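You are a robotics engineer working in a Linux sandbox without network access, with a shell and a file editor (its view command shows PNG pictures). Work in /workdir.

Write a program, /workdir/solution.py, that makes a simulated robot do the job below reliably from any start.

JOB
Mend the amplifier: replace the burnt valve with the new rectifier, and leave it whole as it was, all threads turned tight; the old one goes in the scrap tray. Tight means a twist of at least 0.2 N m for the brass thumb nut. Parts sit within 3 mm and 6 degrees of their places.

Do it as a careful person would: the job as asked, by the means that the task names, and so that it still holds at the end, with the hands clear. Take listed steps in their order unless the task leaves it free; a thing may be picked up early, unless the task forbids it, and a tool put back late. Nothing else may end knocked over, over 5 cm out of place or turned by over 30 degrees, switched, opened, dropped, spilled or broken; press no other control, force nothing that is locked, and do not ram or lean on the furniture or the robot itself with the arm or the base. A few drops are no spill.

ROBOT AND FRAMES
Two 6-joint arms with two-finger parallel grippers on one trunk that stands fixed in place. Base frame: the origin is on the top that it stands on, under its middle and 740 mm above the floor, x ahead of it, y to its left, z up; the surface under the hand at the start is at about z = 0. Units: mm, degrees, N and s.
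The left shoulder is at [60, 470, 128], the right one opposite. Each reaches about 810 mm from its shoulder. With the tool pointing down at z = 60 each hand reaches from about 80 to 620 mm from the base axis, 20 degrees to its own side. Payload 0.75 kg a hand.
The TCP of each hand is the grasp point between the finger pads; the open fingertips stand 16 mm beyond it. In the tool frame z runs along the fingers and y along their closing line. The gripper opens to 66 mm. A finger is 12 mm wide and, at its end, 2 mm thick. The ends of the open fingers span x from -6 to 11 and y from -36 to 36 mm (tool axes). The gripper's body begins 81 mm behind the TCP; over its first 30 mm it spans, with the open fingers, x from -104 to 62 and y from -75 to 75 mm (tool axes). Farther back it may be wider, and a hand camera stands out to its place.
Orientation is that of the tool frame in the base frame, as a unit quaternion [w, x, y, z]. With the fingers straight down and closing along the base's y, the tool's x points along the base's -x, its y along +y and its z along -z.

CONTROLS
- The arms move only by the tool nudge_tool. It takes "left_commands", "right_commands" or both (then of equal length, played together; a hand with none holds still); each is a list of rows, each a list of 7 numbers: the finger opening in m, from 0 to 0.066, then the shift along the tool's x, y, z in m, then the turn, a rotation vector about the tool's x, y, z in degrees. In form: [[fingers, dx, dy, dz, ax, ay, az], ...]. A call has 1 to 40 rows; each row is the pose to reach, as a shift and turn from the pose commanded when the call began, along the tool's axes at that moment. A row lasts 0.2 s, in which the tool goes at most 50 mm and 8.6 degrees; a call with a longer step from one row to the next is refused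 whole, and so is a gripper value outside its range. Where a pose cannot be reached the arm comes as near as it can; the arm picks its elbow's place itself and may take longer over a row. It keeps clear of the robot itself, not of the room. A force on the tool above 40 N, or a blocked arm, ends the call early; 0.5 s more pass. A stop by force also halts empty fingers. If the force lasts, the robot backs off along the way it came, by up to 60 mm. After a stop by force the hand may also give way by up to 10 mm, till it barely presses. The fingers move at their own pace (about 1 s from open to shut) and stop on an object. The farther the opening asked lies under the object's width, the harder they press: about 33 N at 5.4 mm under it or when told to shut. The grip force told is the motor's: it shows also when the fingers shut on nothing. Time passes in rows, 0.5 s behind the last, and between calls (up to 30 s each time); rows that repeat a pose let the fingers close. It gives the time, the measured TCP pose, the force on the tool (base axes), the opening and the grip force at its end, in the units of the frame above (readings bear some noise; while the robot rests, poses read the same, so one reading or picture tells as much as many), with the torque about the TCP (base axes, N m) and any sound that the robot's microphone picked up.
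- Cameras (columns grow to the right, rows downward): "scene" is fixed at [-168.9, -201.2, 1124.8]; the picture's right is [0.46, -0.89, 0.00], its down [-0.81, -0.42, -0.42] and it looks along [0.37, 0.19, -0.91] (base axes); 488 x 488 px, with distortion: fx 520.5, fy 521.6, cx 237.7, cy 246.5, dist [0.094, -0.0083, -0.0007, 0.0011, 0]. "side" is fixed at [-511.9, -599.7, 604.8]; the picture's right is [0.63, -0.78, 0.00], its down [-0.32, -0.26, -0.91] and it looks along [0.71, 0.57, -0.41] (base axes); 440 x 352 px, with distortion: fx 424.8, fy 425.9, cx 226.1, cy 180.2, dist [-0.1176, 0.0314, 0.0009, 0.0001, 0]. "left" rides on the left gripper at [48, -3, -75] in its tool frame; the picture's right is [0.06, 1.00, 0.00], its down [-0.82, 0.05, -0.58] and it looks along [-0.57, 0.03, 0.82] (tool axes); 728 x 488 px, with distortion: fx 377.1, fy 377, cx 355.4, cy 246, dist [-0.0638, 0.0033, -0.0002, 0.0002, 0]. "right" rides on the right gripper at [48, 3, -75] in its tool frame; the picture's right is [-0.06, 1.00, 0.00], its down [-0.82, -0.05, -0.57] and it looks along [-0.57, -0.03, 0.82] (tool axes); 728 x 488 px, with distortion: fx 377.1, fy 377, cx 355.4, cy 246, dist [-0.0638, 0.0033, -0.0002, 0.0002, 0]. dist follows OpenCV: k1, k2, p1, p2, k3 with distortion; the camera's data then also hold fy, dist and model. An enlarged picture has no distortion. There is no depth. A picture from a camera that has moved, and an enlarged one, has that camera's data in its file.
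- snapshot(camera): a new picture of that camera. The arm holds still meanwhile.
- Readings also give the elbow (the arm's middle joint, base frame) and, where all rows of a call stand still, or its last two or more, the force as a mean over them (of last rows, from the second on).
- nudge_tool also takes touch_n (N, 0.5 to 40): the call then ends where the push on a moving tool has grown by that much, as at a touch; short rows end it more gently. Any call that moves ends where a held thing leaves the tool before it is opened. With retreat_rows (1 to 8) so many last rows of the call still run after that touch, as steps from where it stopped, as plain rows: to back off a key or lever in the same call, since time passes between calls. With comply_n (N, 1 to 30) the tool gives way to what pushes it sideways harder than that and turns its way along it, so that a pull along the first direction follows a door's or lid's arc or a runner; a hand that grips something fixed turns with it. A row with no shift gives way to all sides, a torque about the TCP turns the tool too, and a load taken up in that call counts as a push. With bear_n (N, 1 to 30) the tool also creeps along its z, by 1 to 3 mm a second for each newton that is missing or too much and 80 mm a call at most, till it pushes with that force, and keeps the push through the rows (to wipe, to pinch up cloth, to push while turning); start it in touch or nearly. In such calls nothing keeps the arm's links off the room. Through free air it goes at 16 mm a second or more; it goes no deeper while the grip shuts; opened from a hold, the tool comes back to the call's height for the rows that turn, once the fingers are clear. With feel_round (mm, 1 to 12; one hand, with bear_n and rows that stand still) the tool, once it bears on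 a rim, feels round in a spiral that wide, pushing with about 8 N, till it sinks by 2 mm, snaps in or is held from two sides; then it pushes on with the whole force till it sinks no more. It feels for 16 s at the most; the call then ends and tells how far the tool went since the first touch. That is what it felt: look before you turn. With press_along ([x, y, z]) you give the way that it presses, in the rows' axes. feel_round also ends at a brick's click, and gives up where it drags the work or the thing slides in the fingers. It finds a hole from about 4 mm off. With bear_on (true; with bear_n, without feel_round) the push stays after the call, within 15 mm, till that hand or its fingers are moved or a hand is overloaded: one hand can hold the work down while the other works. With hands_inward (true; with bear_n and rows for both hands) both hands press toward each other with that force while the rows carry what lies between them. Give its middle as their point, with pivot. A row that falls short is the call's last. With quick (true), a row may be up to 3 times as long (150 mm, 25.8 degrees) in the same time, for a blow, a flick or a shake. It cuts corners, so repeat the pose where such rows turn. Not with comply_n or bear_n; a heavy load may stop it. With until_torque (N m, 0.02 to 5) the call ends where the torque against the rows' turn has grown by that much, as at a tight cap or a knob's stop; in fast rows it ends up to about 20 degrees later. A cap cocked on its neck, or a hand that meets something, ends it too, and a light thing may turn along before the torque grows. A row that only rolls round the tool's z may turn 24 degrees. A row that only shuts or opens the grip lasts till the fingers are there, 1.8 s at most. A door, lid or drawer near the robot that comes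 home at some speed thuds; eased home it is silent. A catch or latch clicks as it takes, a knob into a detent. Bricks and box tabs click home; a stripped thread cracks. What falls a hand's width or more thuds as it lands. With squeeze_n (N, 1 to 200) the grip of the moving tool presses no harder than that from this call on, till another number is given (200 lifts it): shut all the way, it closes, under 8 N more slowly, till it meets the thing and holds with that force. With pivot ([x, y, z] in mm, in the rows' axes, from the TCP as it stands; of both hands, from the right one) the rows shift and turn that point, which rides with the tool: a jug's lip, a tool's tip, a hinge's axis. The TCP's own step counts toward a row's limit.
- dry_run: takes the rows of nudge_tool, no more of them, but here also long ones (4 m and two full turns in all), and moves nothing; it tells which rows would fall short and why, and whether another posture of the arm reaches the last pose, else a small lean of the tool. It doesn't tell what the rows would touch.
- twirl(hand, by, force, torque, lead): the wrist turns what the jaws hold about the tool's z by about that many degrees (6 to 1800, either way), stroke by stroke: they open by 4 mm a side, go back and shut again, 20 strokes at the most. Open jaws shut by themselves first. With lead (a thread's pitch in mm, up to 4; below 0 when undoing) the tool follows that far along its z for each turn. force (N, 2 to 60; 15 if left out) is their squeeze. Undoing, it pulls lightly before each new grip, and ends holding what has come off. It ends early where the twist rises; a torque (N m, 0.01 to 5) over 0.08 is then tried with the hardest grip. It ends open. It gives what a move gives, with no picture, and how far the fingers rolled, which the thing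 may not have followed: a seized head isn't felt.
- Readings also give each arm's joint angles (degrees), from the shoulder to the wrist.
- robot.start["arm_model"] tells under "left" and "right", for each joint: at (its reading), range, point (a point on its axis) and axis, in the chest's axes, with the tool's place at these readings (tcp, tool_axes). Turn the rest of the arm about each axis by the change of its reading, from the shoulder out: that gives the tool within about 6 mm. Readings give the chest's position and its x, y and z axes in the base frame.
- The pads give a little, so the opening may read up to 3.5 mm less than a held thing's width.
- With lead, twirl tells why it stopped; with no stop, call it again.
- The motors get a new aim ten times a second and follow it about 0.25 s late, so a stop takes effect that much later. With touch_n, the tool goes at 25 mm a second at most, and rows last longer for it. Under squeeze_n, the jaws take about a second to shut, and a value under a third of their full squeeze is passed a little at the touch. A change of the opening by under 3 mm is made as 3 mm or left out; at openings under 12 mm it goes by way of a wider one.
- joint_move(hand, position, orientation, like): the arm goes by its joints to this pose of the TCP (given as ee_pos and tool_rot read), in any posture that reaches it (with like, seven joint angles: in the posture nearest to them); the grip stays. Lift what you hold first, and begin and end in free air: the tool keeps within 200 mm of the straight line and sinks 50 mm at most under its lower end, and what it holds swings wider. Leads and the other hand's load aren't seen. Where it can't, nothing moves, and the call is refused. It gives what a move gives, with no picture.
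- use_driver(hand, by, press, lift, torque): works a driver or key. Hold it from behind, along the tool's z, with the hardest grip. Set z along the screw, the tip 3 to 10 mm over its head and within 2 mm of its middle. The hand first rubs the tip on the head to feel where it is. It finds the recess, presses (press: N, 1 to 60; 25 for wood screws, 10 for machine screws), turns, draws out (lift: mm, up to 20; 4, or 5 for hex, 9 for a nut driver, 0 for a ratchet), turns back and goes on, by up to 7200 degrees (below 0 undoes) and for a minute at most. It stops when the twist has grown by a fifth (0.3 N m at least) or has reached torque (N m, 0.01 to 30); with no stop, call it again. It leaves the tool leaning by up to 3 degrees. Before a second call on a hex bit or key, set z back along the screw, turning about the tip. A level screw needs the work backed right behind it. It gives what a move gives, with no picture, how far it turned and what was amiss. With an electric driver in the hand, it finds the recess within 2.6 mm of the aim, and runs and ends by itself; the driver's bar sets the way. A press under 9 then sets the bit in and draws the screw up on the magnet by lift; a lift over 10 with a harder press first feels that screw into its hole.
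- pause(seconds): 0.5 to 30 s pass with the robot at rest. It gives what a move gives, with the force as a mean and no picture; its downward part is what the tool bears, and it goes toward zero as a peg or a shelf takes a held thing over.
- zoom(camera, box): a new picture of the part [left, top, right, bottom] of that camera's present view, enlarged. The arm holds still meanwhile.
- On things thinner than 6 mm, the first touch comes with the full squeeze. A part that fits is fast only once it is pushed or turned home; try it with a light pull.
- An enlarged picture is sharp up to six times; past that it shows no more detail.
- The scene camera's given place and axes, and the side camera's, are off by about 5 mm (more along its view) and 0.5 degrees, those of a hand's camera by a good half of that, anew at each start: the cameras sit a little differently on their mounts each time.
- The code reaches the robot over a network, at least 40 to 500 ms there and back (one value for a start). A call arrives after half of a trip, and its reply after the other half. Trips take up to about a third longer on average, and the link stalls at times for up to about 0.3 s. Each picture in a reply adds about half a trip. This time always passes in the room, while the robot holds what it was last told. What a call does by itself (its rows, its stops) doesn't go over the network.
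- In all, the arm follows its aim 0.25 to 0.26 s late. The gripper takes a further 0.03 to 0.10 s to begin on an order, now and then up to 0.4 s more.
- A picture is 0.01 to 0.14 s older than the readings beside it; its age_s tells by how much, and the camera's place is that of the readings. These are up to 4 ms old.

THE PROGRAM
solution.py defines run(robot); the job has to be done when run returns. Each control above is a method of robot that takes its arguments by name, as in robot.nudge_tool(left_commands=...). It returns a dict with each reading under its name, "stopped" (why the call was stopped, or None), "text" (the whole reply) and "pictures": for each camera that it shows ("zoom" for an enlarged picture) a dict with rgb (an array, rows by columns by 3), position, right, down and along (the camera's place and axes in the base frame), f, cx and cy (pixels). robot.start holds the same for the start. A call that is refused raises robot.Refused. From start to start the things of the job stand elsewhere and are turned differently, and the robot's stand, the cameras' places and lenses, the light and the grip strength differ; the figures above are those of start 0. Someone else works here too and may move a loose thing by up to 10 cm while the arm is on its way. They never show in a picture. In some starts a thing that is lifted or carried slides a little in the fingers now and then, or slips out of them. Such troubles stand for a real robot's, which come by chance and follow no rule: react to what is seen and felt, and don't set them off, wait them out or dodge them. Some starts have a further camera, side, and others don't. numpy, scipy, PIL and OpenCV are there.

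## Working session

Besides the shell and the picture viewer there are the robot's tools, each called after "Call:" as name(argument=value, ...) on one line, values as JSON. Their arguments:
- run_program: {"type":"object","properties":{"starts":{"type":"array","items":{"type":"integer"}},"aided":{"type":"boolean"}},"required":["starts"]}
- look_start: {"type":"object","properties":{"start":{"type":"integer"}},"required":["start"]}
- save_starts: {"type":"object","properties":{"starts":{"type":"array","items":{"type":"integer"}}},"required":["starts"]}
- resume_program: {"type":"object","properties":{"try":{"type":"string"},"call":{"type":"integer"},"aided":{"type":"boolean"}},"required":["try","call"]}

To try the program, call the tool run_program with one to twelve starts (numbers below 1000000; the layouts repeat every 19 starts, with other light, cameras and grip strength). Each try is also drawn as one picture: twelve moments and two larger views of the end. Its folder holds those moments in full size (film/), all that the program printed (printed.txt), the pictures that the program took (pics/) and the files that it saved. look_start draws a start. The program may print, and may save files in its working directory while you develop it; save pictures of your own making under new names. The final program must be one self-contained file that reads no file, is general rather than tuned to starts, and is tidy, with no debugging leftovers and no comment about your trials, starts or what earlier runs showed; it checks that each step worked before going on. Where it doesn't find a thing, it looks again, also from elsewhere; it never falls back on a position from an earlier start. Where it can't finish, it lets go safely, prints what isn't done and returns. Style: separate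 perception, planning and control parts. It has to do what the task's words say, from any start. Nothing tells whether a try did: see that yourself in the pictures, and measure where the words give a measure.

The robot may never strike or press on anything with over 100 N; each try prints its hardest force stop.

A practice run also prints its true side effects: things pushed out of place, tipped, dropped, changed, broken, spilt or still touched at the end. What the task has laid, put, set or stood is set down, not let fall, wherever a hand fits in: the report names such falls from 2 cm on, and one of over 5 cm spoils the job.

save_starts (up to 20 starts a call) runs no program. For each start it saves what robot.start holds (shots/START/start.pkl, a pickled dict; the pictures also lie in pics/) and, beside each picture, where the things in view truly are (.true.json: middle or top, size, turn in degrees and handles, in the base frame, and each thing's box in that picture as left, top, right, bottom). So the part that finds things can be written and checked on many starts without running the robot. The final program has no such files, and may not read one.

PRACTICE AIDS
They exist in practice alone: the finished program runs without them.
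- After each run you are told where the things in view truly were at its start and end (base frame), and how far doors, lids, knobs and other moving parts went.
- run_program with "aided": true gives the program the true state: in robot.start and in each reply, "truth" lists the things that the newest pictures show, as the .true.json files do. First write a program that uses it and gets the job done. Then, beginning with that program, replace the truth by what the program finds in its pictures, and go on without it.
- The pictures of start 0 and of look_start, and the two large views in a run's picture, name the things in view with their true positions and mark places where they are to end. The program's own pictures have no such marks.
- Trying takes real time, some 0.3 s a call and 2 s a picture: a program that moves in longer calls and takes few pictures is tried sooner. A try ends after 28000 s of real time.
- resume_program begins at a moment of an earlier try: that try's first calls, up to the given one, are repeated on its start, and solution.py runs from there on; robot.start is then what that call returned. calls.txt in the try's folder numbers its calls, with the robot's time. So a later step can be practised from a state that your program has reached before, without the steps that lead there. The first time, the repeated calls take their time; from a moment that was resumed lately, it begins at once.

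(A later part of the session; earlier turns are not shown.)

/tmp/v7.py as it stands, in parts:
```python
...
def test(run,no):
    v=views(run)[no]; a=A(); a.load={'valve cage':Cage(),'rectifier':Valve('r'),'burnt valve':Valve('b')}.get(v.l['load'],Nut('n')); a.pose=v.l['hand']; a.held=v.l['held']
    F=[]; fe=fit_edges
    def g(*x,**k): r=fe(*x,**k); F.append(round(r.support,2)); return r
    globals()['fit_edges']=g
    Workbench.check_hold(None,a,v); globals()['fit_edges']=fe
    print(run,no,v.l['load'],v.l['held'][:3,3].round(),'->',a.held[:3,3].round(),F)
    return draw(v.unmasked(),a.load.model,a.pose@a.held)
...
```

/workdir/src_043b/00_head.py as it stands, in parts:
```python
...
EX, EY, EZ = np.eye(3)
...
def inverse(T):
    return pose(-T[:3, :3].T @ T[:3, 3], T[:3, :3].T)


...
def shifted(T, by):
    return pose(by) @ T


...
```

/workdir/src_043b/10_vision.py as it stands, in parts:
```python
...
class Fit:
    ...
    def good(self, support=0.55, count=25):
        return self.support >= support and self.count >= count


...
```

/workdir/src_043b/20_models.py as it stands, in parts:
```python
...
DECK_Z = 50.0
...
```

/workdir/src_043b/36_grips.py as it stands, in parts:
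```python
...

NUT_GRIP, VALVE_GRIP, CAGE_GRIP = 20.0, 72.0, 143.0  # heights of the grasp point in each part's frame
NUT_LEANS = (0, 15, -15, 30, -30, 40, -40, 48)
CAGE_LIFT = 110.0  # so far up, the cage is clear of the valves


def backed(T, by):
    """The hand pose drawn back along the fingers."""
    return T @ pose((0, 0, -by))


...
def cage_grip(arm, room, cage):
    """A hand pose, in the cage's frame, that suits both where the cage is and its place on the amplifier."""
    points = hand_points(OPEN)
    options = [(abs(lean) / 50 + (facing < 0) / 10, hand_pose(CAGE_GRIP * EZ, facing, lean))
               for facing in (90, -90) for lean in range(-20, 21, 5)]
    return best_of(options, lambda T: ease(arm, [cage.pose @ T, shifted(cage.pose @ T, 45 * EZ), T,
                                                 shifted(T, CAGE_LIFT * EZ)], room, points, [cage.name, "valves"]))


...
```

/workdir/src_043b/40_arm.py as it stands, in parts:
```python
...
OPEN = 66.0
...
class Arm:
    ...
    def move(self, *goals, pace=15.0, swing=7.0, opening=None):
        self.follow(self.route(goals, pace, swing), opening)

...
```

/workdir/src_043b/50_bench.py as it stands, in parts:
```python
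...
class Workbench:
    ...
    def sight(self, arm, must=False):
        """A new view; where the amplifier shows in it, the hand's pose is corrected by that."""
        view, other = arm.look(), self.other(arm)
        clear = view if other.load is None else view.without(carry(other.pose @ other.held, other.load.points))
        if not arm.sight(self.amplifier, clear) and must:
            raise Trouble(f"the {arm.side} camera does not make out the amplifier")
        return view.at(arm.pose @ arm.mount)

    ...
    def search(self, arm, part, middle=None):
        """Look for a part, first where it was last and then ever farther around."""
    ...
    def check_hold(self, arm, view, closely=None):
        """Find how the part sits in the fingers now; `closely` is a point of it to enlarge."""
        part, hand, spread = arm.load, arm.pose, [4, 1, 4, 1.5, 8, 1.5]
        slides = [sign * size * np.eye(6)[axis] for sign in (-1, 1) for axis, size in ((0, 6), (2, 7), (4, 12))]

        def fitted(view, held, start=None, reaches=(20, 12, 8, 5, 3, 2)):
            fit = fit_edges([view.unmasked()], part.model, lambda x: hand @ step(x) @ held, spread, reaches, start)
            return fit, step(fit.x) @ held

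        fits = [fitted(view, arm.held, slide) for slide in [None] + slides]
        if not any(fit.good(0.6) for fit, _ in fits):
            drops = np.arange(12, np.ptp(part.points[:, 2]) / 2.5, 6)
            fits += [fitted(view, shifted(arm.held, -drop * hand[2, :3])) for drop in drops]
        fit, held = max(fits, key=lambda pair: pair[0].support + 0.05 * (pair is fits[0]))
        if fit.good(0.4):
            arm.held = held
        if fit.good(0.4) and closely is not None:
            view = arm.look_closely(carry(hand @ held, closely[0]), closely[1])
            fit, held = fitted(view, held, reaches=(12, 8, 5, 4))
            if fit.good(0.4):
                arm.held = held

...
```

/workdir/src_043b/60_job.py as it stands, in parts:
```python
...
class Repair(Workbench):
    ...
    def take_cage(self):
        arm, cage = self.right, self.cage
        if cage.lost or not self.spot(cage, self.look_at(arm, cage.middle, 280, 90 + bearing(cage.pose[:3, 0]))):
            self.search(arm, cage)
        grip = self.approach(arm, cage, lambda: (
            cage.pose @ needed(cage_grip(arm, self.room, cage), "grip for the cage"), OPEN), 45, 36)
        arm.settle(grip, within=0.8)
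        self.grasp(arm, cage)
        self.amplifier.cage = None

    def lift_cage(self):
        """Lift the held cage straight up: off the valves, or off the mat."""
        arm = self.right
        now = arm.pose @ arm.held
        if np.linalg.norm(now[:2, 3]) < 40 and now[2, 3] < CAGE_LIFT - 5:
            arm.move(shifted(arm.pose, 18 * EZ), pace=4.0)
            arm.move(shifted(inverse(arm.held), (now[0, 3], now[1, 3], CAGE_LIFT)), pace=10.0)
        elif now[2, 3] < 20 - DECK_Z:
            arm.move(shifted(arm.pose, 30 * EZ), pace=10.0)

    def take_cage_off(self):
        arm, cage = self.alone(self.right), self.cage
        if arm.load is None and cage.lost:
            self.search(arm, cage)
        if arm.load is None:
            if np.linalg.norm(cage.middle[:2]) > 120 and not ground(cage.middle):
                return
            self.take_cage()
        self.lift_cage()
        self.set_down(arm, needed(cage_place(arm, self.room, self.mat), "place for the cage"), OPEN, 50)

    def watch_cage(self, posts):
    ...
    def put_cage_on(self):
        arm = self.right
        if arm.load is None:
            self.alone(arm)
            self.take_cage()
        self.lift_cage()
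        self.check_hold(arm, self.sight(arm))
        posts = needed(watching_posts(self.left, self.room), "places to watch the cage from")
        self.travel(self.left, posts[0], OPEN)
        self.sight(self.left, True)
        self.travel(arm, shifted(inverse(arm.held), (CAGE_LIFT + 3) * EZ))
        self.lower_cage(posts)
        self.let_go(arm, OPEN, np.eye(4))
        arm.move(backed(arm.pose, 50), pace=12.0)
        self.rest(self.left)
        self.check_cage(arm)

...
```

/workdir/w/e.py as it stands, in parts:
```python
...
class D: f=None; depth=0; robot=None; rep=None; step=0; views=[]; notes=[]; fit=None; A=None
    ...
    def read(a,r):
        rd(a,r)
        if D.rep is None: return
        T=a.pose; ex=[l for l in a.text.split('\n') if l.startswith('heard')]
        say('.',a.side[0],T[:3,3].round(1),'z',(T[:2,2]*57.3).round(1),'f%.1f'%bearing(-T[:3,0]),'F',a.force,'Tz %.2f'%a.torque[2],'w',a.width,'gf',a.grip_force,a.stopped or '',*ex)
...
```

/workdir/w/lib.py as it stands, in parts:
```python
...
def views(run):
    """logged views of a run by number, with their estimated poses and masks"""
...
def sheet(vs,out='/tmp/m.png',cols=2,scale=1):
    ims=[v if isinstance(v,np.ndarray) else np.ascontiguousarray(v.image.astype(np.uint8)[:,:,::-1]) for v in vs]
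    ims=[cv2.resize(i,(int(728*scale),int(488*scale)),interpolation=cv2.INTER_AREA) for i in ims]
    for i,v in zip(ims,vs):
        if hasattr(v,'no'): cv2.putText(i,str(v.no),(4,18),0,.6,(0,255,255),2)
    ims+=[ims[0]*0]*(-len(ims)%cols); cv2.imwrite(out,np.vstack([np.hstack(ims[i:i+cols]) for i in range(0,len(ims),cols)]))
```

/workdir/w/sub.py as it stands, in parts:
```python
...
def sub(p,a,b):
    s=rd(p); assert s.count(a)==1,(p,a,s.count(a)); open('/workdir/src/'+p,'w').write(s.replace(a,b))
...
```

View /tmp/m.png

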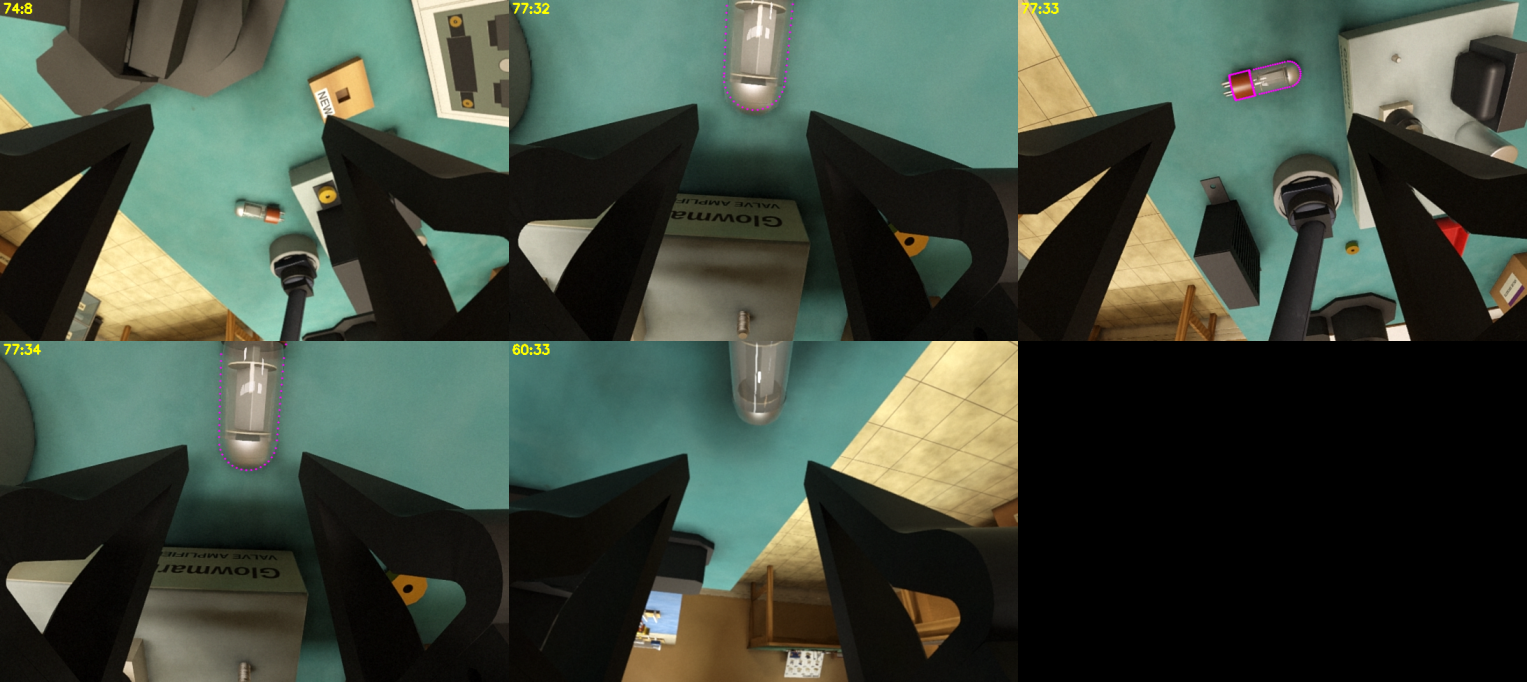

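```bash
cd /workdir && export OMP_NUM_THREADS=1 && cat > /tmp/ed.py <<'E'
exec(open('/workdir/w/sub.py').read())
sub('50_bench.py','''            fits += [fitted(view, shifted(arm.held, -drop * hand[2, :3])) for drop in drops]
''','''            sunk = (fitted(view, shifted(arm.held, -drop * hand[2, :3])) for drop in drops)
            fits += [(fit, held) for fit, held in sunk if fit.good(0.55)]
''')
sub('36_grips.py','20.0, 72.0, 143.0','20.0, 72.0, 131.0')
sub('36_grips.py','''CAGE_LIFT = 110.0  # so far up, the cage is clear of the valves
''','''CAGE_LIFT = 110.0  # so far up, the cage is clear of the valves
CAGE_BACK = 58.0  # so far back from their grip, the fingers are clear of the cage
''')
sub('36_grips.py','''[cage.pose @ T, shifted(cage.pose @ T, 45 * EZ), T,
                                                 shifted(T, CAGE_LIFT * EZ)], room, points, [cage.name, "valves"]))''','''[cage.pose @ T, backed(cage.pose @ T, CAGE_BACK), T,
                                                 shifted(T, CAGE_LIFT * EZ)], room, points, [cage.name, "valves"]))''')
sub('60_job.py','''"grip for the cage"), OPEN), 45, 36)''','''"grip for the cage"), OPEN), CAGE_BACK, 48)''')
sub('60_job.py','''"place for the cage"), OPEN, 50)''','''"place for the cage"), OPEN, CAGE_BACK)''')
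sub('60_job.py','''arm.move(backed(arm.pose, 50), pace=12.0)''','''arm.move(backed(arm.pose, CAGE_BACK), pace=12.0)''')
sub('60_job.py','''        """Lift the held cage straight up: off the valves, or off the mat."""
        arm = self.right
        now = arm.pose @ arm.held
        if np.linalg.norm(now[:2, 3]) < 40 and now[2, 3] < CAGE_LIFT - 5:
            arm.move(shifted(arm.pose, 18 * EZ), pace=4.0)
            arm.move(shifted(inverse(arm.held), (now[0, 3], now[1, 3], CAGE_LIFT)), pace=10.0)
        elif now[2, 3] < 20 - DECK_Z:
            arm.move(shifted(arm.pose, 30 * EZ), pace=10.0)
''','''        """Lift the held cage straight up, off the valves or off the mat, and farther if it sinks in the fingers."""
        arm = self.right
        for _ in range(3):
            x, y, z = (arm.pose @ arm.held)[:3, 3]
            if np.hypot(x, y) < 40 and z < CAGE_LIFT - 7:
                arm.move(shifted(arm.pose, min(CAGE_LIFT - z, 18) * EZ), pace=4.0)
                arm.move(shifted(inverse(arm.held), (x, y, CAGE_LIFT)), pace=10.0)
            elif z < 20 - DECK_Z:
                arm.move(shifted(arm.pose, 30 * EZ), pace=10.0)
            else:
                return
            self.check_hold(arm, self.sight(arm))
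''')
sub('60_job.py','''        self.lift_cage()
        self.check_hold(arm, self.sight(arm))
''','''        self.lift_cage()
''')
E
python3 /tmp/ed.py; head -15 /tmp/v7.py | head -11 > /tmp/v7b.py; cat >> /tmp/v7b.py <<'E'
ims=[test('043_start112',49),test('043_start112',51),test('025_start58',70),test('043_start79',45)]
E
python3 /tmp/v7b.py | cut -c1-250; python3 w/lint.py | head; python3 w/build.py w/e.py
```

```text
043_start112 49 valve cage [ 24.   0. 143.] -> [ 28.   5. 166.] [0.0, 0.02, 0.11, 0.08, 0.01, 0.05, 0.21, 0.92, 0.92, 0.92, 0.92, 0.92, 0.06]
043_start112 51 valve cage [ 24.   0. 143.] -> [ 28.   4. 166.] [0.21, 0.17, 0.11, 0.14, 0.14, 0.27, 0.35, 0.37, 0.69, 0.69, 0.69, 0.69, 0.07]
025_start58 70 valve cage [ 26.  -0. 142.] -> [ 29.  -2. 167.] [0.14, 0.17, 0.39, 0.16, 0.02, 0.03, 0.23, 0.91, 0.91, 0.91, 0.91, 0.91, 0.91]
043_start79 45 rectifier [58. -0. -7.] -> [58. -0. -7.] [0.27, 0.28, 0.23, 0.29, 0.32, 0.2, 0.35, 0.47, 0.4, 0.38, 0.31, 0.34]
undefined y in top 0
undefined box in top 0
undefined force in top 0
unused local T in misses 398
unused local twist in search_camera_turn 438
unused local side in valve_model 636
unused local toward in valve_skin 755
unused local radius in find 904
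unused local direction in close_by 949
unused local plausible in find_anew 966
```

Call:
run_program(starts=[78,171,112,79,58,130], aided=true)

```text
start 78: the program ran to its end; ended at 968 s after 394 calls; force stops 0; side effects: none; picture: runs/044_start78/film.png
truly, at the start (base frame, mm): valve cage middle [115.0, 10.0, 103.0], turned -90.0 degrees; output valve middle [115.0, 56.0, 99.0], turned -90.0 degrees; output valve middle [115.0, -36.0, 99.0], turned -90.0 degrees; rectifier middle [100.0, 218.0, 14.0], turned 23.0 degrees; brass thumb nut middle [115.0, 122.0, 60.0], turned -90.0 degrees; brass thumb nut middle [115.0, -102.0, 60.0], turned -90.0 degrees; burnt valve middle [115.0, 10.0, 99.0], turned -90.0 degrees; amp scrap top [215.0, -270.0, 4.0], turned -90.0 degrees; scrap tray middle [215.0, -270.0, 15.0], turned -90.0 degrees; leaflet middle [396.0, 244.0, 133.0], turned -86.0 degrees; amplifier chassis middle [155.0, 10.0, 56.0], turned -90.0 degrees; valve stand middle [185.0, 240.0, 9.0], turned -90.0 degrees; valve socket carton middle [465.0, -450.0, 40.0], turned -94.0 degrees
truly, at the end (base frame, mm): valve cage middle [115.0, 11.0, 103.0], turned -90.0 degrees; output valve middle [115.0, 56.0, 99.0], turned -90.0 degrees; output valve middle [115.0, -36.0, 99.0], turned -90.0 degrees; rectifier middle [115.0, 10.0, 99.0], turned -90.0 degrees; brass thumb nut middle [-61.0, 173.0, 7.0], turned -45.0 degrees; brass thumb nut middle [65.0, -194.0, 7.0], turned 23.0 degrees; burnt valve middle [214.0, -257.0, 18.0], turned 176.0 degrees; amp scrap top [215.0, -270.0, 4.0], turned -90.0 degrees; leaflet middle [396.0, 244.0, 133.0], turned -86.0 degrees; scrap tray middle [215.0, -270.0, 15.0], turned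 -90.0 degrees; valve socket carton middle [465.0, -450.0, 40.0], turned -94.0 degrees; valve stand middle [185.0, 240.0, 9.0], turned -90.0 degrees
371: the fingers have missed the right thumb nut @put_nut_on>take_nut>grasp
377: found no grip for the nut @put_nut_on>take_nut>approach>needed
381: found no grip for the nut @put_nut_on>take_nut>approach>needed
385: found no grip for the nut @put_nut_on>take_nut>approach>needed
389: found no grip for the nut @put_nut_on>take_nut>approach>needed
STOPPED in screw the right thumb nut tight : found no grip for the nut
calls 394 pics 77 clock 967.6

start 171: the program ran to its end; ended at 1568 s after 763 calls; force stops 0; side effects: none; picture: runs/044_start171/film.png
truly, at the start (base frame, mm): valve cage middle [165.0, -40.0, 103.0], turned -90.0 degrees; output valve middle [165.0, 6.0, 99.0], turned -90.0 degrees; output valve middle [165.0, -86.0, 99.0], turned -90.0 degrees; rectifier middle [88.0, 211.0, 14.0], turned -136.0 degrees; brass thumb nut middle [165.0, 72.0, 60.0], turned -90.0 degrees; brass thumb nut middle [165.0, -152.0, 60.0], turned -90.0 degrees; burnt valve middle [165.0, -40.0, 99.0], turned -90.0 degrees; amp scrap top [265.0, -320.0, 4.0], turned -90.0 degrees; scrap tray middle [265.0, -320.0, 15.0], turned -90.0 degrees; leaflet middle [402.0, 214.0, 133.0], turned -90.0 degrees; amplifier chassis middle [205.0, -40.0, 56.0], turned -90.0 degrees; valve socket carton middle [515.0, -500.0, 40.0], turned -94.0 degrees; valve stand middle [235.0, 190.0, 9.0], turned -90.0 degrees; mixed part carton middle [505.0, 760.0, 50.0], turned -93.0 degrees
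truly, at the end (base frame, mm): valve cage middle [166.0, -39.0, 103.0], turned -90.0 degrees; output valve middle [165.0, 6.0, 99.0], turned -90.0 degrees; output valve middle [165.0, -86.0, 99.0], turned -90.0 degrees; rectifier middle [165.0, -40.0, 99.0], turned -90.0 degrees; brass thumb nut middle [165.0, 72.0, 59.0], turned -35.0 degrees; brass thumb nut middle [165.0, -152.0, 59.0], turned -42.0 degrees; burnt valve middle [266.0, -317.0, 18.0], turned -4.0 degrees; amp scrap top [265.0, -320.0, 4.0], turned -90.0 degrees; scrap tray middle [265.0, -320.0, 15.0], turned -90.0 degrees; leaflet middle [402.0, 214.0, 133.0], turned -90.0 degrees; valve socket carton middle [515.0, -500.0, 40.0], turned -94.0 degrees; valve stand middle [235.0, 190.0, 9.0], turned -90.0 degrees
ALL STEPS DONE
calls 763 pics 112 clock 1567.9

start 112: the program ran to its end; ended at 1605 s after 685 calls; force stops 0; side effects: none; picture: runs/044_start112/film.png
truly, at the start (base frame, mm): valve cage middle [115.0, 60.0, 103.0], turned -90.0 degrees; rectifier middle [-10.0, 142.0, 14.0], turned -133.0 degrees; brass thumb nut middle [115.0, 172.0, 60.0], turned -90.0 degrees; brass thumb nut middle [115.0, -52.0, 60.0], turned -90.0 degrees; amp scrap top [215.0, -220.0, 4.0], turned -90.0 degrees; amplifier chassis middle [155.0, 60.0, 56.0], turned -90.0 degrees; leaflet middle [387.0, 406.0, 133.0], turned -86.0 degrees; scrap tray middle [215.0, -220.0, 15.0], turned -90.0 degrees; valve stand middle [185.0, 290.0, 9.0], turned -90.0 degrees
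truly, at the end (base frame, mm): valve cage middle [114.0, 61.0, 103.0], turned -90.0 degrees; rectifier middle [115.0, 60.0, 99.0], turned -90.0 degrees; brass thumb nut middle [115.0, 172.0, 59.0], turned -35.0 degrees; brass thumb nut middle [115.0, -52.0, 59.0], turned -27.0 degrees; burnt valve middle [215.0, -217.0, 18.0], turned -1.0 degrees; amp scrap top [215.0, -220.0, 4.0], turned -90.0 degrees; leaflet middle [387.0, 406.0, 133.0], turned -86.0 degrees; valve stand middle [185.0, 290.0, 9.0], turned -90.0 degrees; valve socket carton middle [465.0, -400.0, 40.0], turned -94.0 degrees; scrap tray middle [215.0, -220.0, 15.0], turned -90.0 degrees
ALL STEPS DONE
calls 685 pics 106 clock 1604.8

start 79: the program ran to its end; ended at 1501 s after 760 calls; force stops 0; side effects: none; picture: runs/044_start79/film.png
truly, at the start (base frame, mm): valve cage middle [165.0, 60.0, 103.0], turned -90.0 degrees; output valve middle [165.0, 106.0, 99.0], turned -90.0 degrees; rectifier middle [235.0, 391.0, 14.0], turned -64.0 degrees; brass thumb nut middle [165.0, 172.0, 60.0], turned -90.0 degrees; brass thumb nut middle [165.0, -52.0, 60.0], turned -90.0 degrees; burnt valve middle [165.0, 60.0, 99.0], turned -90.0 degrees; amp scrap top [265.0, -220.0, 4.0], turned -90.0 degrees; amplifier chassis middle [205.0, 60.0, 56.0], turned -90.0 degrees; scrap tray middle [265.0, -220.0, 15.0], turned -90.0 degrees; valve stand middle [235.0, 290.0, 9.0], turned -90.0 degrees; leaflet middle [449.0, 383.0, 133.0], turned -99.0 degrees
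truly, at the end (base frame, mm): valve cage middle [164.0, 60.0, 103.0], turned -90.0 degrees; rectifier middle [165.0, 60.0, 99.0], turned -90.0 degrees; brass thumb nut middle [165.0, 172.0, 59.0], turned 5.0 degrees; brass thumb nut middle [165.0, -52.0, 59.0], turned -58.0 degrees; burnt valve middle [270.0, -217.0, 18.0], turned -5.0 degrees; amp scrap top [265.0, -220.0, 4.0], turned -90.0 degrees; leaflet middle [449.0, 383.0, 133.0], turned -99.0 degrees; valve stand middle [235.0, 290.0, 9.0], turned -90.0 degrees; scrap tray middle [265.0, -220.0, 15.0], turned -90.0 degrees; valve socket carton middle [515.0, -400.0, 40.0], turned -94.0 degrees
ALL STEPS DONE
calls 760 pics 119 clock 1501.1

start 58: the program ran to its end; ended at 1647 s after 792 calls; force stops 0; side effects: none; picture: runs/044_start58/film.png
truly, at the start (base frame, mm): valve cage middle [115.0, 60.0, 103.0], turned -90.0 degrees; output valve middle [115.0, 106.0, 99.0], turned -90.0 degrees; output valve middle [115.0, 14.0, 99.0], turned -90.0 degrees; rectifier middle [-26.0, 171.0, 14.0], turned 85.0 degrees; brass thumb nut middle [115.0, 172.0, 60.0], turned -90.0 degrees; brass thumb nut middle [115.0, -52.0, 60.0], turned -90.0 degrees; burnt valve middle [115.0, 60.0, 99.0], turned -90.0 degrees; amp scrap top [215.0, -220.0, 4.0], turned -90.0 degrees; amplifier chassis middle [155.0, 60.0, 56.0], turned -90.0 degrees; scrap tray middle [215.0, -220.0, 15.0], turned -90.0 degrees; valve stand middle [185.0, 290.0, 9.0], turned -90.0 degrees; leaflet middle [367.0, 414.0, 133.0], turned -87.0 degrees; valve socket carton middle [465.0, -400.0, 40.0], turned -94.0 degrees
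truly, at the end (base frame, mm): valve cage middle [115.0, 61.0, 103.0], turned -90.0 degrees; output valve middle [115.0, 106.0, 99.0], turned -90.0 degrees; output valve middle [115.0, 14.0, 99.0], turned -90.0 degrees; rectifier middle [115.0, 60.0, 99.0], turned -90.0 degrees; brass thumb nut middle [115.0, 172.0, 59.0], turned 40.0 degrees; brass thumb nut middle [115.0, -52.0, 59.0], turned -39.0 degrees; burnt valve middle [219.0, -216.0, 19.0], turned -180.0 degrees; amp scrap top [215.0, -220.0, 4.0], turned -90.0 degrees; leaflet middle [367.0, 414.0, 133.0], turned -87.0 degrees; valve stand middle [185.0, 290.0, 9.0], turned -90.0 degrees; valve socket carton middle [465.0, -400.0, 40.0], turned -94.0 degrees; scrap tray middle [215.0, -220.0, 15.0], turned -90.0 degrees
ALL STEPS DONE
calls 792 pics 107 clock 1646.5

start 130: the program ran to its end; ended at 1695 s after 772 calls; force stops 0; side effects: none; picture: runs/044_start130/film.png
truly, at the start (base frame, mm): valve cage middle [115.0, 60.0, 103.0], turned -90.0 degrees; output valve middle [115.0, 106.0, 99.0], turned -90.0 degrees; output valve middle [115.0, 14.0, 99.0], turned -90.0 degrees; rectifier middle [246.0, 369.0, 14.0], turned -169.0 degrees; brass thumb nut middle [115.0, 172.0, 60.0], turned -90.0 degrees; brass thumb nut middle [115.0, -52.0, 60.0], turned -90.0 degrees; burnt valve middle [115.0, 60.0, 99.0], turned -90.0 degrees; amp scrap top [215.0, -220.0, 4.0], turned -90.0 degrees; leaflet middle [411.0, 299.0, 133.0], turned -86.0 degrees; amplifier chassis middle [155.0, 60.0, 56.0], turned -90.0 degrees; valve stand middle [185.0, 290.0, 9.0], turned -90.0 degrees; valve socket carton middle [465.0, -400.0, 40.0], turned -94.0 degrees; scrap tray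 middle [215.0, -220.0, 15.0], turned -90.0 degrees; packing slip carton middle [460.0, -730.0, 25.0], turned -86.0 degrees
truly, at the end (base frame, mm): valve cage middle [114.0, 60.0, 103.0], turned -90.0 degrees; output valve middle [115.0, 106.0, 99.0], turned -90.0 degrees; output valve middle [115.0, 14.0, 99.0], turned -90.0 degrees; rectifier middle [115.0, 60.0, 99.0], turned -90.0 degrees; brass thumb nut middle [115.0, 172.0, 59.0], turned -36.0 degrees; brass thumb nut middle [115.0, -52.0, 59.0], turned -37.0 degrees; burnt valve middle [215.0, -218.0, 18.0], turned -4.0 degrees; amp scrap top [215.0, -220.0, 4.0], turned -90.0 degrees; leaflet middle [411.0, 299.0, 133.0], turned -86.0 degrees; valve stand middle [185.0, 290.0, 9.0], turned -90.0 degrees; valve socket carton middle [465.0, -400.0, 40.0], turned -94.0 degrees; scrap tray middle [215.0, -220.0, 15.0], turned -90.0 degrees
ALL STEPS DONE
calls 772 pics 115 clock 1694.5
```

```bash
cd /workdir && export OMP_NUM_THREADS=1; grep -n "STEP 8" runs/044_start78/log.txt; sed -n '/STEP 8/,$p' runs/044_start78/log.txt | cut -c1-200 | head -48; grep "right thumb nut pic" runs/044_start78/log.txt | cut -c1-150 | head -4
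cat > /tmp/v9.py <<'E'
exec(open('/workdir/w/lib.py').read())
V=views('044_start78'); nos=[l['no'] for l in V.L][-6:]
sheet([V[n] for n in [19]+nos[1:]],scale=.7,cols=3)
E
python3 /tmp/v9.py
```

```text
787: 365   916 #### STEP 8 screw the right thumb nut tight
 365   916 #### STEP 8 screw the right thumb nut tight
 365   916 >rest  L
 365   916 >take_nut  R right thumb nut
 365   916  >approach  R right thumb nut  55 20
 365   916   =nut_grip R  right thumb nut -> T([ -50.4 -214.5   21.2] b-90.0 z[ 0.  0. -1.])  
 365   916   >travel  R T([ -50.4 -214.5   76.2] b-90.0 z[ 0.  0. -1.]) 40
 366   920    . r [ -49.4 -215.2   78.4] z [0.3 0.3] f89.8 F [-0.1  6.4 -0.6] Tz -0.12 w 39.9 gf 0.0 
 367   920   pic 75 right 
 367   920   sight R True 0.94/79 moved [-0.2  0.   0.   0.  -0.   0.1]
 367   920   =spot  right thumb nut pic75 -> True mid [ -49.9 -214.1    7.9] true [ -50. -215.    7.] yaw -5.0 tilt 0 
 367   920     fits 0.29/31 0.27/30 0.26/24 0.30/28 0.81/57 0.57/50 0.15/10 0.25/16 0.32/18 0.19/18 0.28/20 0.32/18
 367   920   >settle R T([ -49.9 -214.1   41.4] b-90.0 z[-0.  0. -1.]) within=0.70
 368   924    . r [ -50.4 -214.5   40.3] z [0.2 0. ] f90.2 F [0.9 1.2 2.7] Tz -0.03 w 39.9 gf 0.0 
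 368   924   =settle -> 0.66  
 369   924   pic 76 right 
 369   924   =stays right thumb nut pic76 -> True  
 370   926   . r [ -49.7 -214.8   21.3] z [-0.1 -0.1] f90.2 F [-1.   0.7  2.9] Tz 0.06 w 39.9 gf 0.2 
 370   926  =approach -> T([ -49.9 -214.1   21.4] b-90.0 z[-0.  0. -1.])  
 370   926  >grasp  R right thumb nut
 371   927   . r [ -49.4 -216.3   19.8] z [-0.1 -0.7] f90.1 F [-0.3 -1.9  1.3] Tz 0.10 w 0.0 gf 26.1 stopped in row 2 (right hand): the held thing left the tool; the commanded pose is now the measured
 371   927   !! TROUBLE the fingers have missed the right thumb nut
 371   927 RECOVER 371: the fingers have missed the right thumb nut @put_nut_on>take_nut>grasp
 372   929 . l [112.9 429.4 350.2] z [-0.2 -1.1] f-0.1 F [-0.2  0.2 -1.7] Tz 0.04 w 65.9 gf 0.1 
 372   929 . r [ -49.4 -216.2   19.7] z [-0.1 -0.6] f90.1 F [1.2 2.5 2.5] Tz 0.05 w 0.0 gf 25.8 
 373   930 . r [ -49.4 -216.1   19.6] z [-0.  -0.5] f90.2 F [0.9 3.  2.4] Tz 0.00 w 0.0 gf 25.6 
 374   932 . r [ -49.9 -216.8   19.7] z [-0.2 -0.7] f90.0 F [-1.  -0.1 -0.8] Tz -0.05 w 34.0 gf 0.0 
 375   934 . r [ -49.8 -218.2   52.8] z [-0.1 -1. ] f90.2 F [ 0.5 -1.  -4.8] Tz 0.05 w 34.0 gf 0.1 
 375   934 >rest  L
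 375   934 >search  R right thumb nut
 375   934  >look_at  R [ -49.9 -214.1   10. ] 330 87.63
 375   934   >travel  R T([ -48.  -259.3  251.3] b-92.4 z[ 0.  0. -1.]) 66.00
 376   936    . r [ -47.3 -260.1  249.5] z [-0.   0.3] f87.7 F [ 0.  -0.3 -2.9] Tz 0.08 w 65.9 gf 0.1 
 377   936   pic 77 right 
 377   936   sight R True 0.79/278 moved [ 1.5  0.   0.7 -0.   0.  -0.2]
 377   936  =look_at -> pic77  
 377   936  =spot  right thumb nut pic77 -> True mid [ 110.1 -287.4   13.1] true [ -50. -204.    7.] yaw 23.0 tilt 0 
 377   936    fits 0.47/47 0.51/52 0.36/20 0.36/28 0.37/35 0.36/43 0.44/42 0.62/41 0.45/42 0.42/32 0.54/43 0.63/37
 377   936 >take_nut  R right thumb nut
 377   936  >approach  R right thumb nut  55 20
 377   936   =nut_grip R  right thumb nut -> None  
 377   936   !! TROUBLE found no grip for the nut
 377   936 RECOVER 377: found no grip for the nut @put_nut_on>take_nut>approach>needed
 378   940 . l [112.9 429.3 350.3] z [-0.3 -1.2] f-0.0 F [-0.1 -1.2  0.4] Tz 0.05 w 65.9 gf 0.0 
 378   940 . r [ -45.6 -260.4  251.6] z [-0.   0.4] f87.5 F [-1.1  1.  -3. ] Tz 0.03 w 65.9 gf 0.1 
 379   942 . r [ -45.7 -261.6  251.9] z [-0.   0.1] f87.2 F [ 1.1  0.8 -2.9] Tz 0.07 w 65.9 gf 0.0 
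 380   943 . r [ -45.7 -261.7  252.1] z [-0.   0.1] f87.2 F [ 0.2  0.4 -1. ] Tz 0.03 w 65.9 gf 0.1 
 381   945 . r [ -45.7 -261.8  287.2] z [-0.1 -0.3] f87.2 F [ 0.  -3.8 -5. ] Tz 0.01 w 65.9 gf 0.0 
 381   945 >rest  L
 127   524  =spot  right thumb nut pic21 -> True mid [ -50.4 -214.5    7.7] true [ -50. -215.    7.] yaw -5.0 tilt 0 
 367   920   =spot  right thumb nut pic75 -> True mid [ -49.9 -214.1    7.9] true [ -50. -215.    7.] yaw -5.0 tilt 0 
 369   924   =stays right thumb nut pic76 -> True  
 377   936  =spot  right thumb nut pic77 -> True mid [ 110.1 -287.4   13.1] true [ -50. -204.    7.] yaw 23.0 tilt 0 
```

View /tmp/m.png

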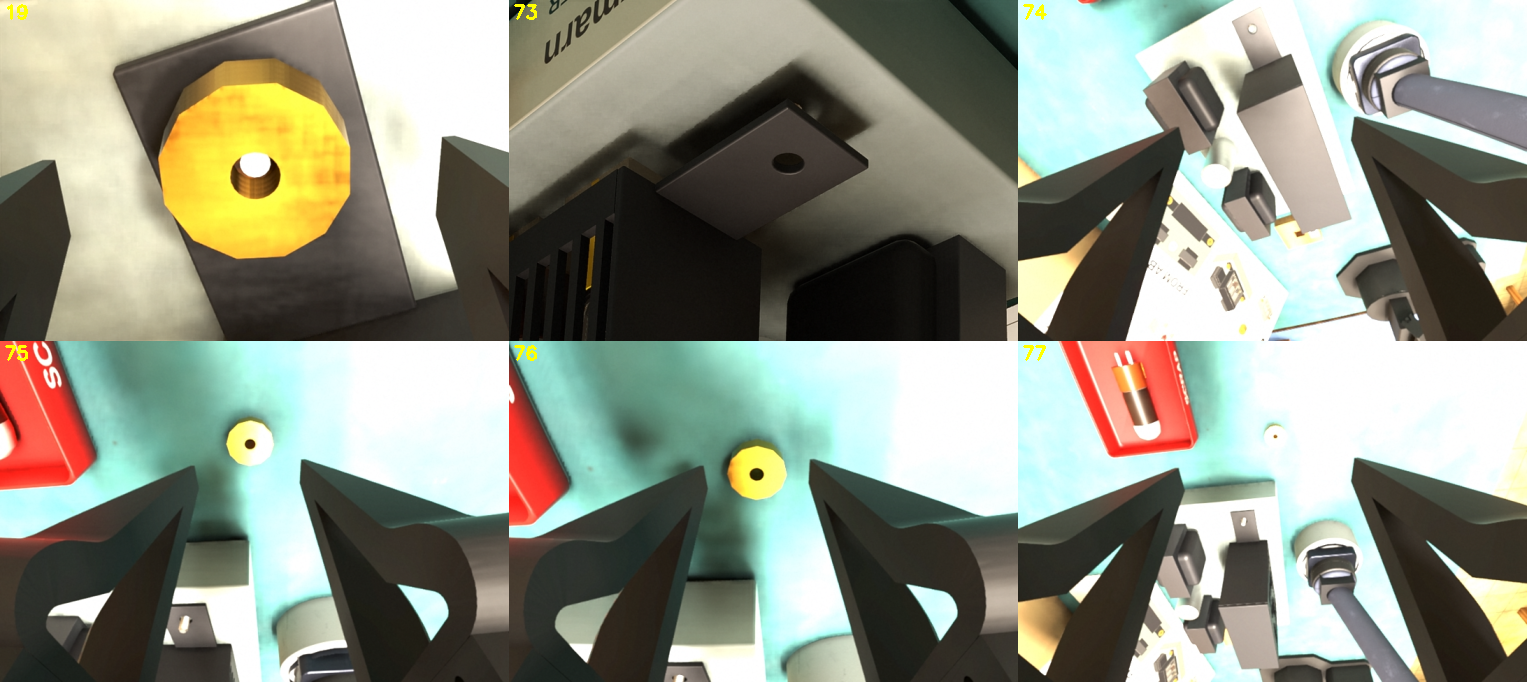

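```bash
cd /workdir && grep -H "RECOVER" runs/0[2-4]*_start*/log.txt | grep -i "nut" | grep "slipped\|missed" | sed 's/runs\///; s/\/log.txt//' | cut -c1-170; ls -d runs/0[2-4]*_start* | wc -l
```

```text
025_start63: 524  1266 RECOVER 524: the left thumb nut has slipped out of the fingers @put_nut_on>start_nut>travel>follow>send>command
025_start63: 604  1378 RECOVER 604: the fingers have missed the left thumb nut @put_nut_on>take_nut>grasp
032_start65: 131   535 RECOVER 131: the right thumb nut has slipped out of the fingers @take_nut_off>park_nut>set_down>travel>follow>send>command
032_start69: 134   569 RECOVER 134: the right thumb nut has slipped out of the fingers @take_nut_off>unscrew>lift_nut>move>follow>send>command
034_start75: 412   918 RECOVER 412: the right thumb nut has slipped out of the fingers @put_nut_on>take_nut>move>follow>send>command
043_start112:  69   285 RECOVER 69: the left thumb nut has slipped out of the fingers @take_nut_off>park_nut>set_down>travel>follow>send>command
043_start112: 122   531 RECOVER 122: the right thumb nut has slipped out of the fingers @take_nut_off>park_nut>set_down>travel>follow>send>command
043_start144: 391  1029 RECOVER 391: the right thumb nut has slipped out of the fingers @put_nut_on>start_nut>travel>follow>send>command
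044_start78: 371   927 RECOVER 371: the fingers have missed the right thumb nut @put_nut_on>take_nut>grasp
81
```

```bash
cd /workdir && python3 - <<'E'
import glob,re,numpy as np
# how the grip on loose nuts went: width read, and where the nut sat in the fingers afterwards
rows=[]
for f in sorted(glob.glob('runs/0[2-4]*_start*/log.txt')):
    L=open(f).read().splitlines()
    for i,l in enumerate(L):
        if '>grasp' in l and 'nut' in l and any('=approach' in x for x in L[i-2:i]):
            w=re.search(r'w (\S+) gf (\S+)',L[i+1]); 
            ch=next((x for x in L[i:i+40] if 'held' in x and 'check_hold' in x or '=check_hold' in x),'')
            rows.append((f[5:17],w.group(1),w.group(2),re.sub(r'\s+',' ',ch)[:150]))
print(len(rows)); 
for r in rows[-22:]: print(*r)
print(np.percentile([float(r[1]) for r in rows],[0,2,10,50,90,100]))
E
sed -n '/ 604 /,+1p' runs/025_start63/log.txt | head -5 | cut -c1-200; grep -n "right thumb\|left thumb" runs/025_start63/log.txt | grep "spot\|stays" | tail -8 | cut -c1-160
```

```text
51
043_start144 22.7 32.9 
043_start144 22.7 33.4  412 1069 =check_hold -> True held T([3.9 0. 7.9] b-110.0 z[43.1 1. 0.7]) at T([ -50.1 -320.8 42.8] b-0.7 z[ -1.2 -57.3 -0. ]) 
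043_start144 22.7 33.1  434 1101 =check_hold -> True held T([-6.6 -0. 9.4] b90.1 z[57.3 0.1 0. ]) at T([ -51.2 -310.9 38.9] b-179.9 z[ -0.1 -44.4 0.6]) 
043_start144 22.7 32.8  463 1140 =check_hold -> True held T([ 0.5 0.1 19.9] b-89.5 z[-0.6 0.1 -1. ]) at T([ 1.2 -108.5 73.2] b14.5 z[-0.3 0.3 1. ]) 
043_start144 23.8 33.7  692 1607 =check_hold -> True held T([-1. 0.3 17.2] b89.7 z[ 0.3 -0.1 -1. ]) at T([ -0.2 110.3 70.8] b15.0 z[-0.1 -0.1 1. ]) 
043_start154 23.0 33.2  397 893 =check_hold -> True held T([-1.7 -0.3 21.9] b-90.3 z[-0.6 0.9 -1. ]) at T([ -1.1 -108.9 70.2] b15.6 z[-0.9 0.3 1. ]) 
043_start154 22.7 33.1  659 1324 =check_hold -> True held T([-2. 0. 16.9] b90.3 z[ 0.3 -0.1 -1. ]) at T([ -3.9 111.4 72.1] b14.6 z[ 0.2 -0.2 1. ]) 
043_start76/ 22.8 32.7  391 880 =check_hold -> True held T([-0.9 -0.2 22.8] b-90.2 z[ 0.5 0.5 -1. ]) at T([ 0.7 -111.5 70.6] b15.0 z[-0.3 -0.3 1. ]) 
043_start76/ 22.8 32.9  658 1322 =check_hold -> True held T([-0.3 0.1 21.3] b90.0 z[ 0.3 0.2 -1. ]) at T([ 1.2 112.3 68.1] b15.0 z[-0.1 -0.3 1. ]) 
043_start79/ 22.8 32.7  435 914 =check_hold -> True held T([-1.1 0.1 19.6] b-90.2 z[ 0.3 0. -1. ]) at T([ 2. -109.6 74.1] b15.1 z[-0.3 0. 1. ]) 
043_start79/ 24.0 33.3  703 1317 =check_hold -> True held T([ 0.9 0.1 20.5] b89.9 z[-0.2 -0.2 -1. ]) at T([ -0.7 111. 71.2] b15.0 z[-0.4 -0.2 1. ]) 
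044_start112 23.2 32.9  386 902 =check_hold -> None held T([-1. 0.5 22.5] b-89.7 z[-0.3 0.1 -1. ]) at T([ 0.5 -112.3 67.6] b14.9 z[-0. 0.5 1. ]) 
044_start112 22.7 33.1  543 1250 =check_hold -> None held T([-1.6 0.2 21. ] b90.3 z[ 0.6 -0.4 -1. ]) at T([ -3.3 111.7 66. ] b13.9 z[-0.3 -0.5 1. ]) 
044_start130 22.8 32.7  384 899 =check_hold -> None held T([ 0.5 -0.1 20.8] b-90.0 z[-0.5 0.7 -1. ]) at T([ -0.1 -110.9 69.7] b15.4 z[-0.9 -0. 1. ]) 
044_start130 23.0 33.2  642 1368 =check_hold -> None held T([-0.9 0. 19.2] b89.9 z[ 0.8 -0.2 -1. ]) at T([ 0.6 108.1 73.2] b15.2 z[-0.3 0.9 1. ]) 
044_start171 23.4 33.1  370 822 =check_hold -> None held T([-1.6 -0.2 19.8] b-90.2 z[-0.4 0.3 -1. ]) at T([ 1. -109.7 71.5] b14.7 z[-0.3 0.5 1. ]) 
044_start171 22.7 33.1  557 1183 =check_hold -> None held T([ 1.1 0.2 21.3] b89.4 z[ 0.6 -0.1 -1. ]) at T([ 1.4 114.5 67. ] b15.7 z[-0.2 0.1 1. ]) 
044_start58/ 22.9 32.9  391 885 =check_hold -> None held T([-1.3 -0.1 19.8] b-90.2 z[-0. 0.4 -1. ]) at T([ 0.5 -109.4 70.2] b15.3 z[-0.5 -0.3 1. ]) 
044_start58/ 24.2 33.1  670 1341 =check_hold -> None held T([-1.1 -0. 19.6] b89.5 z[ 0.3 0.1 -1. ]) at T([ -0.7 109.9 71.9] b15.3 z[ 0.4 -0.4 1. ]) 
044_start78/ 0.0 26.1 
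044_start79/ 24.5 33.0  394 831 =check_hold -> None held T([-0.2 0. 19.9] b-90.2 z[-0.3 0.2 -1. ]) at T([ 0.6 -108.9 76.8] b15.2 z[-0.5 0.1 1. ]) 
044_start79/ 22.8 33.0  569 1148 =check_hold -> None held T([-1.2 0.1 20.4] b90.3 z[ 1.2 0.2 -1. ]) at T([ -0.4 110.1 70.7] b14.4 z[-0. 1.2 1. ]) 
[ 0.  22.6 22.7 22.8 24.4 24.6]
 174   604   . r [-213.4 -247.8   89.1] z [-8.6  4.5] f150.0 F [-2.1 -0.9  3.1] Tz 0.13 w 53.6 gf 33.2 
 175   605   . r [-213.5 -247.6   88.9] z [-8.7  4.6] f149.9 F [-0.9 -2.   9.5] Tz 0.09 w 53.6 gf 32.9 
 604  1378   . l [-15.8 269.5  19.3] z [-0.1  0.3] f-89.7 F [1.1 1.1 1.9] Tz -0.03 w 10.8 gf 33.2 
 604  1378   !! TROUBLE the fingers have missed the left thumb nut
 604  1378 RECOVER 604: the fingers have missed the left thumb nut @put_nut_on>take_nut>grasp
1566: 658  1466  =spot  left thumb nut pic132 -> False mid [-16.2 267.8   6. ] true [-14. 262.  12.] yaw 102.0 tilt 90 
1574: 660  1468  =spot  left thumb nut pic133 -> False mid [-16.2 267.8   6. ] true [-14. 262.  12.] yaw 102.0 tilt 90 
1582: 662  1472  =spot  left thumb nut pic134 -> False mid [-16.2 267.8   6. ] true [-14. 262.  12.] yaw 102.0 tilt 90 
1591: 665  1479  =spot  left thumb nut pic135 -> False mid [-16.2 267.8   6. ] true [-14. 262.  12.] yaw 102.0 tilt 90 
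1599: 667  1481  =spot  left thumb nut pic136 -> False mid [-16.2 267.8   6. ] true [-14. 262.  12.] yaw 102.0 tilt 90 
1608: 670  1488  =spot  left thumb nut pic137 -> False mid [-16.2 267.8   6. ] true [-14. 262.  12.] yaw 102.0 tilt 90 
1617: 673  1494  =spot  left thumb nut pic138 -> False mid [-16.2 267.8   6. ] true [-14. 262.  12.] yaw 102.0 tilt 90 
1625: 675  1498  =spot  left thumb nut pic139 -> False mid [-16.2 267.8   6. ] true [-14. 262.  12.] yaw 102.0 tilt 90 
```

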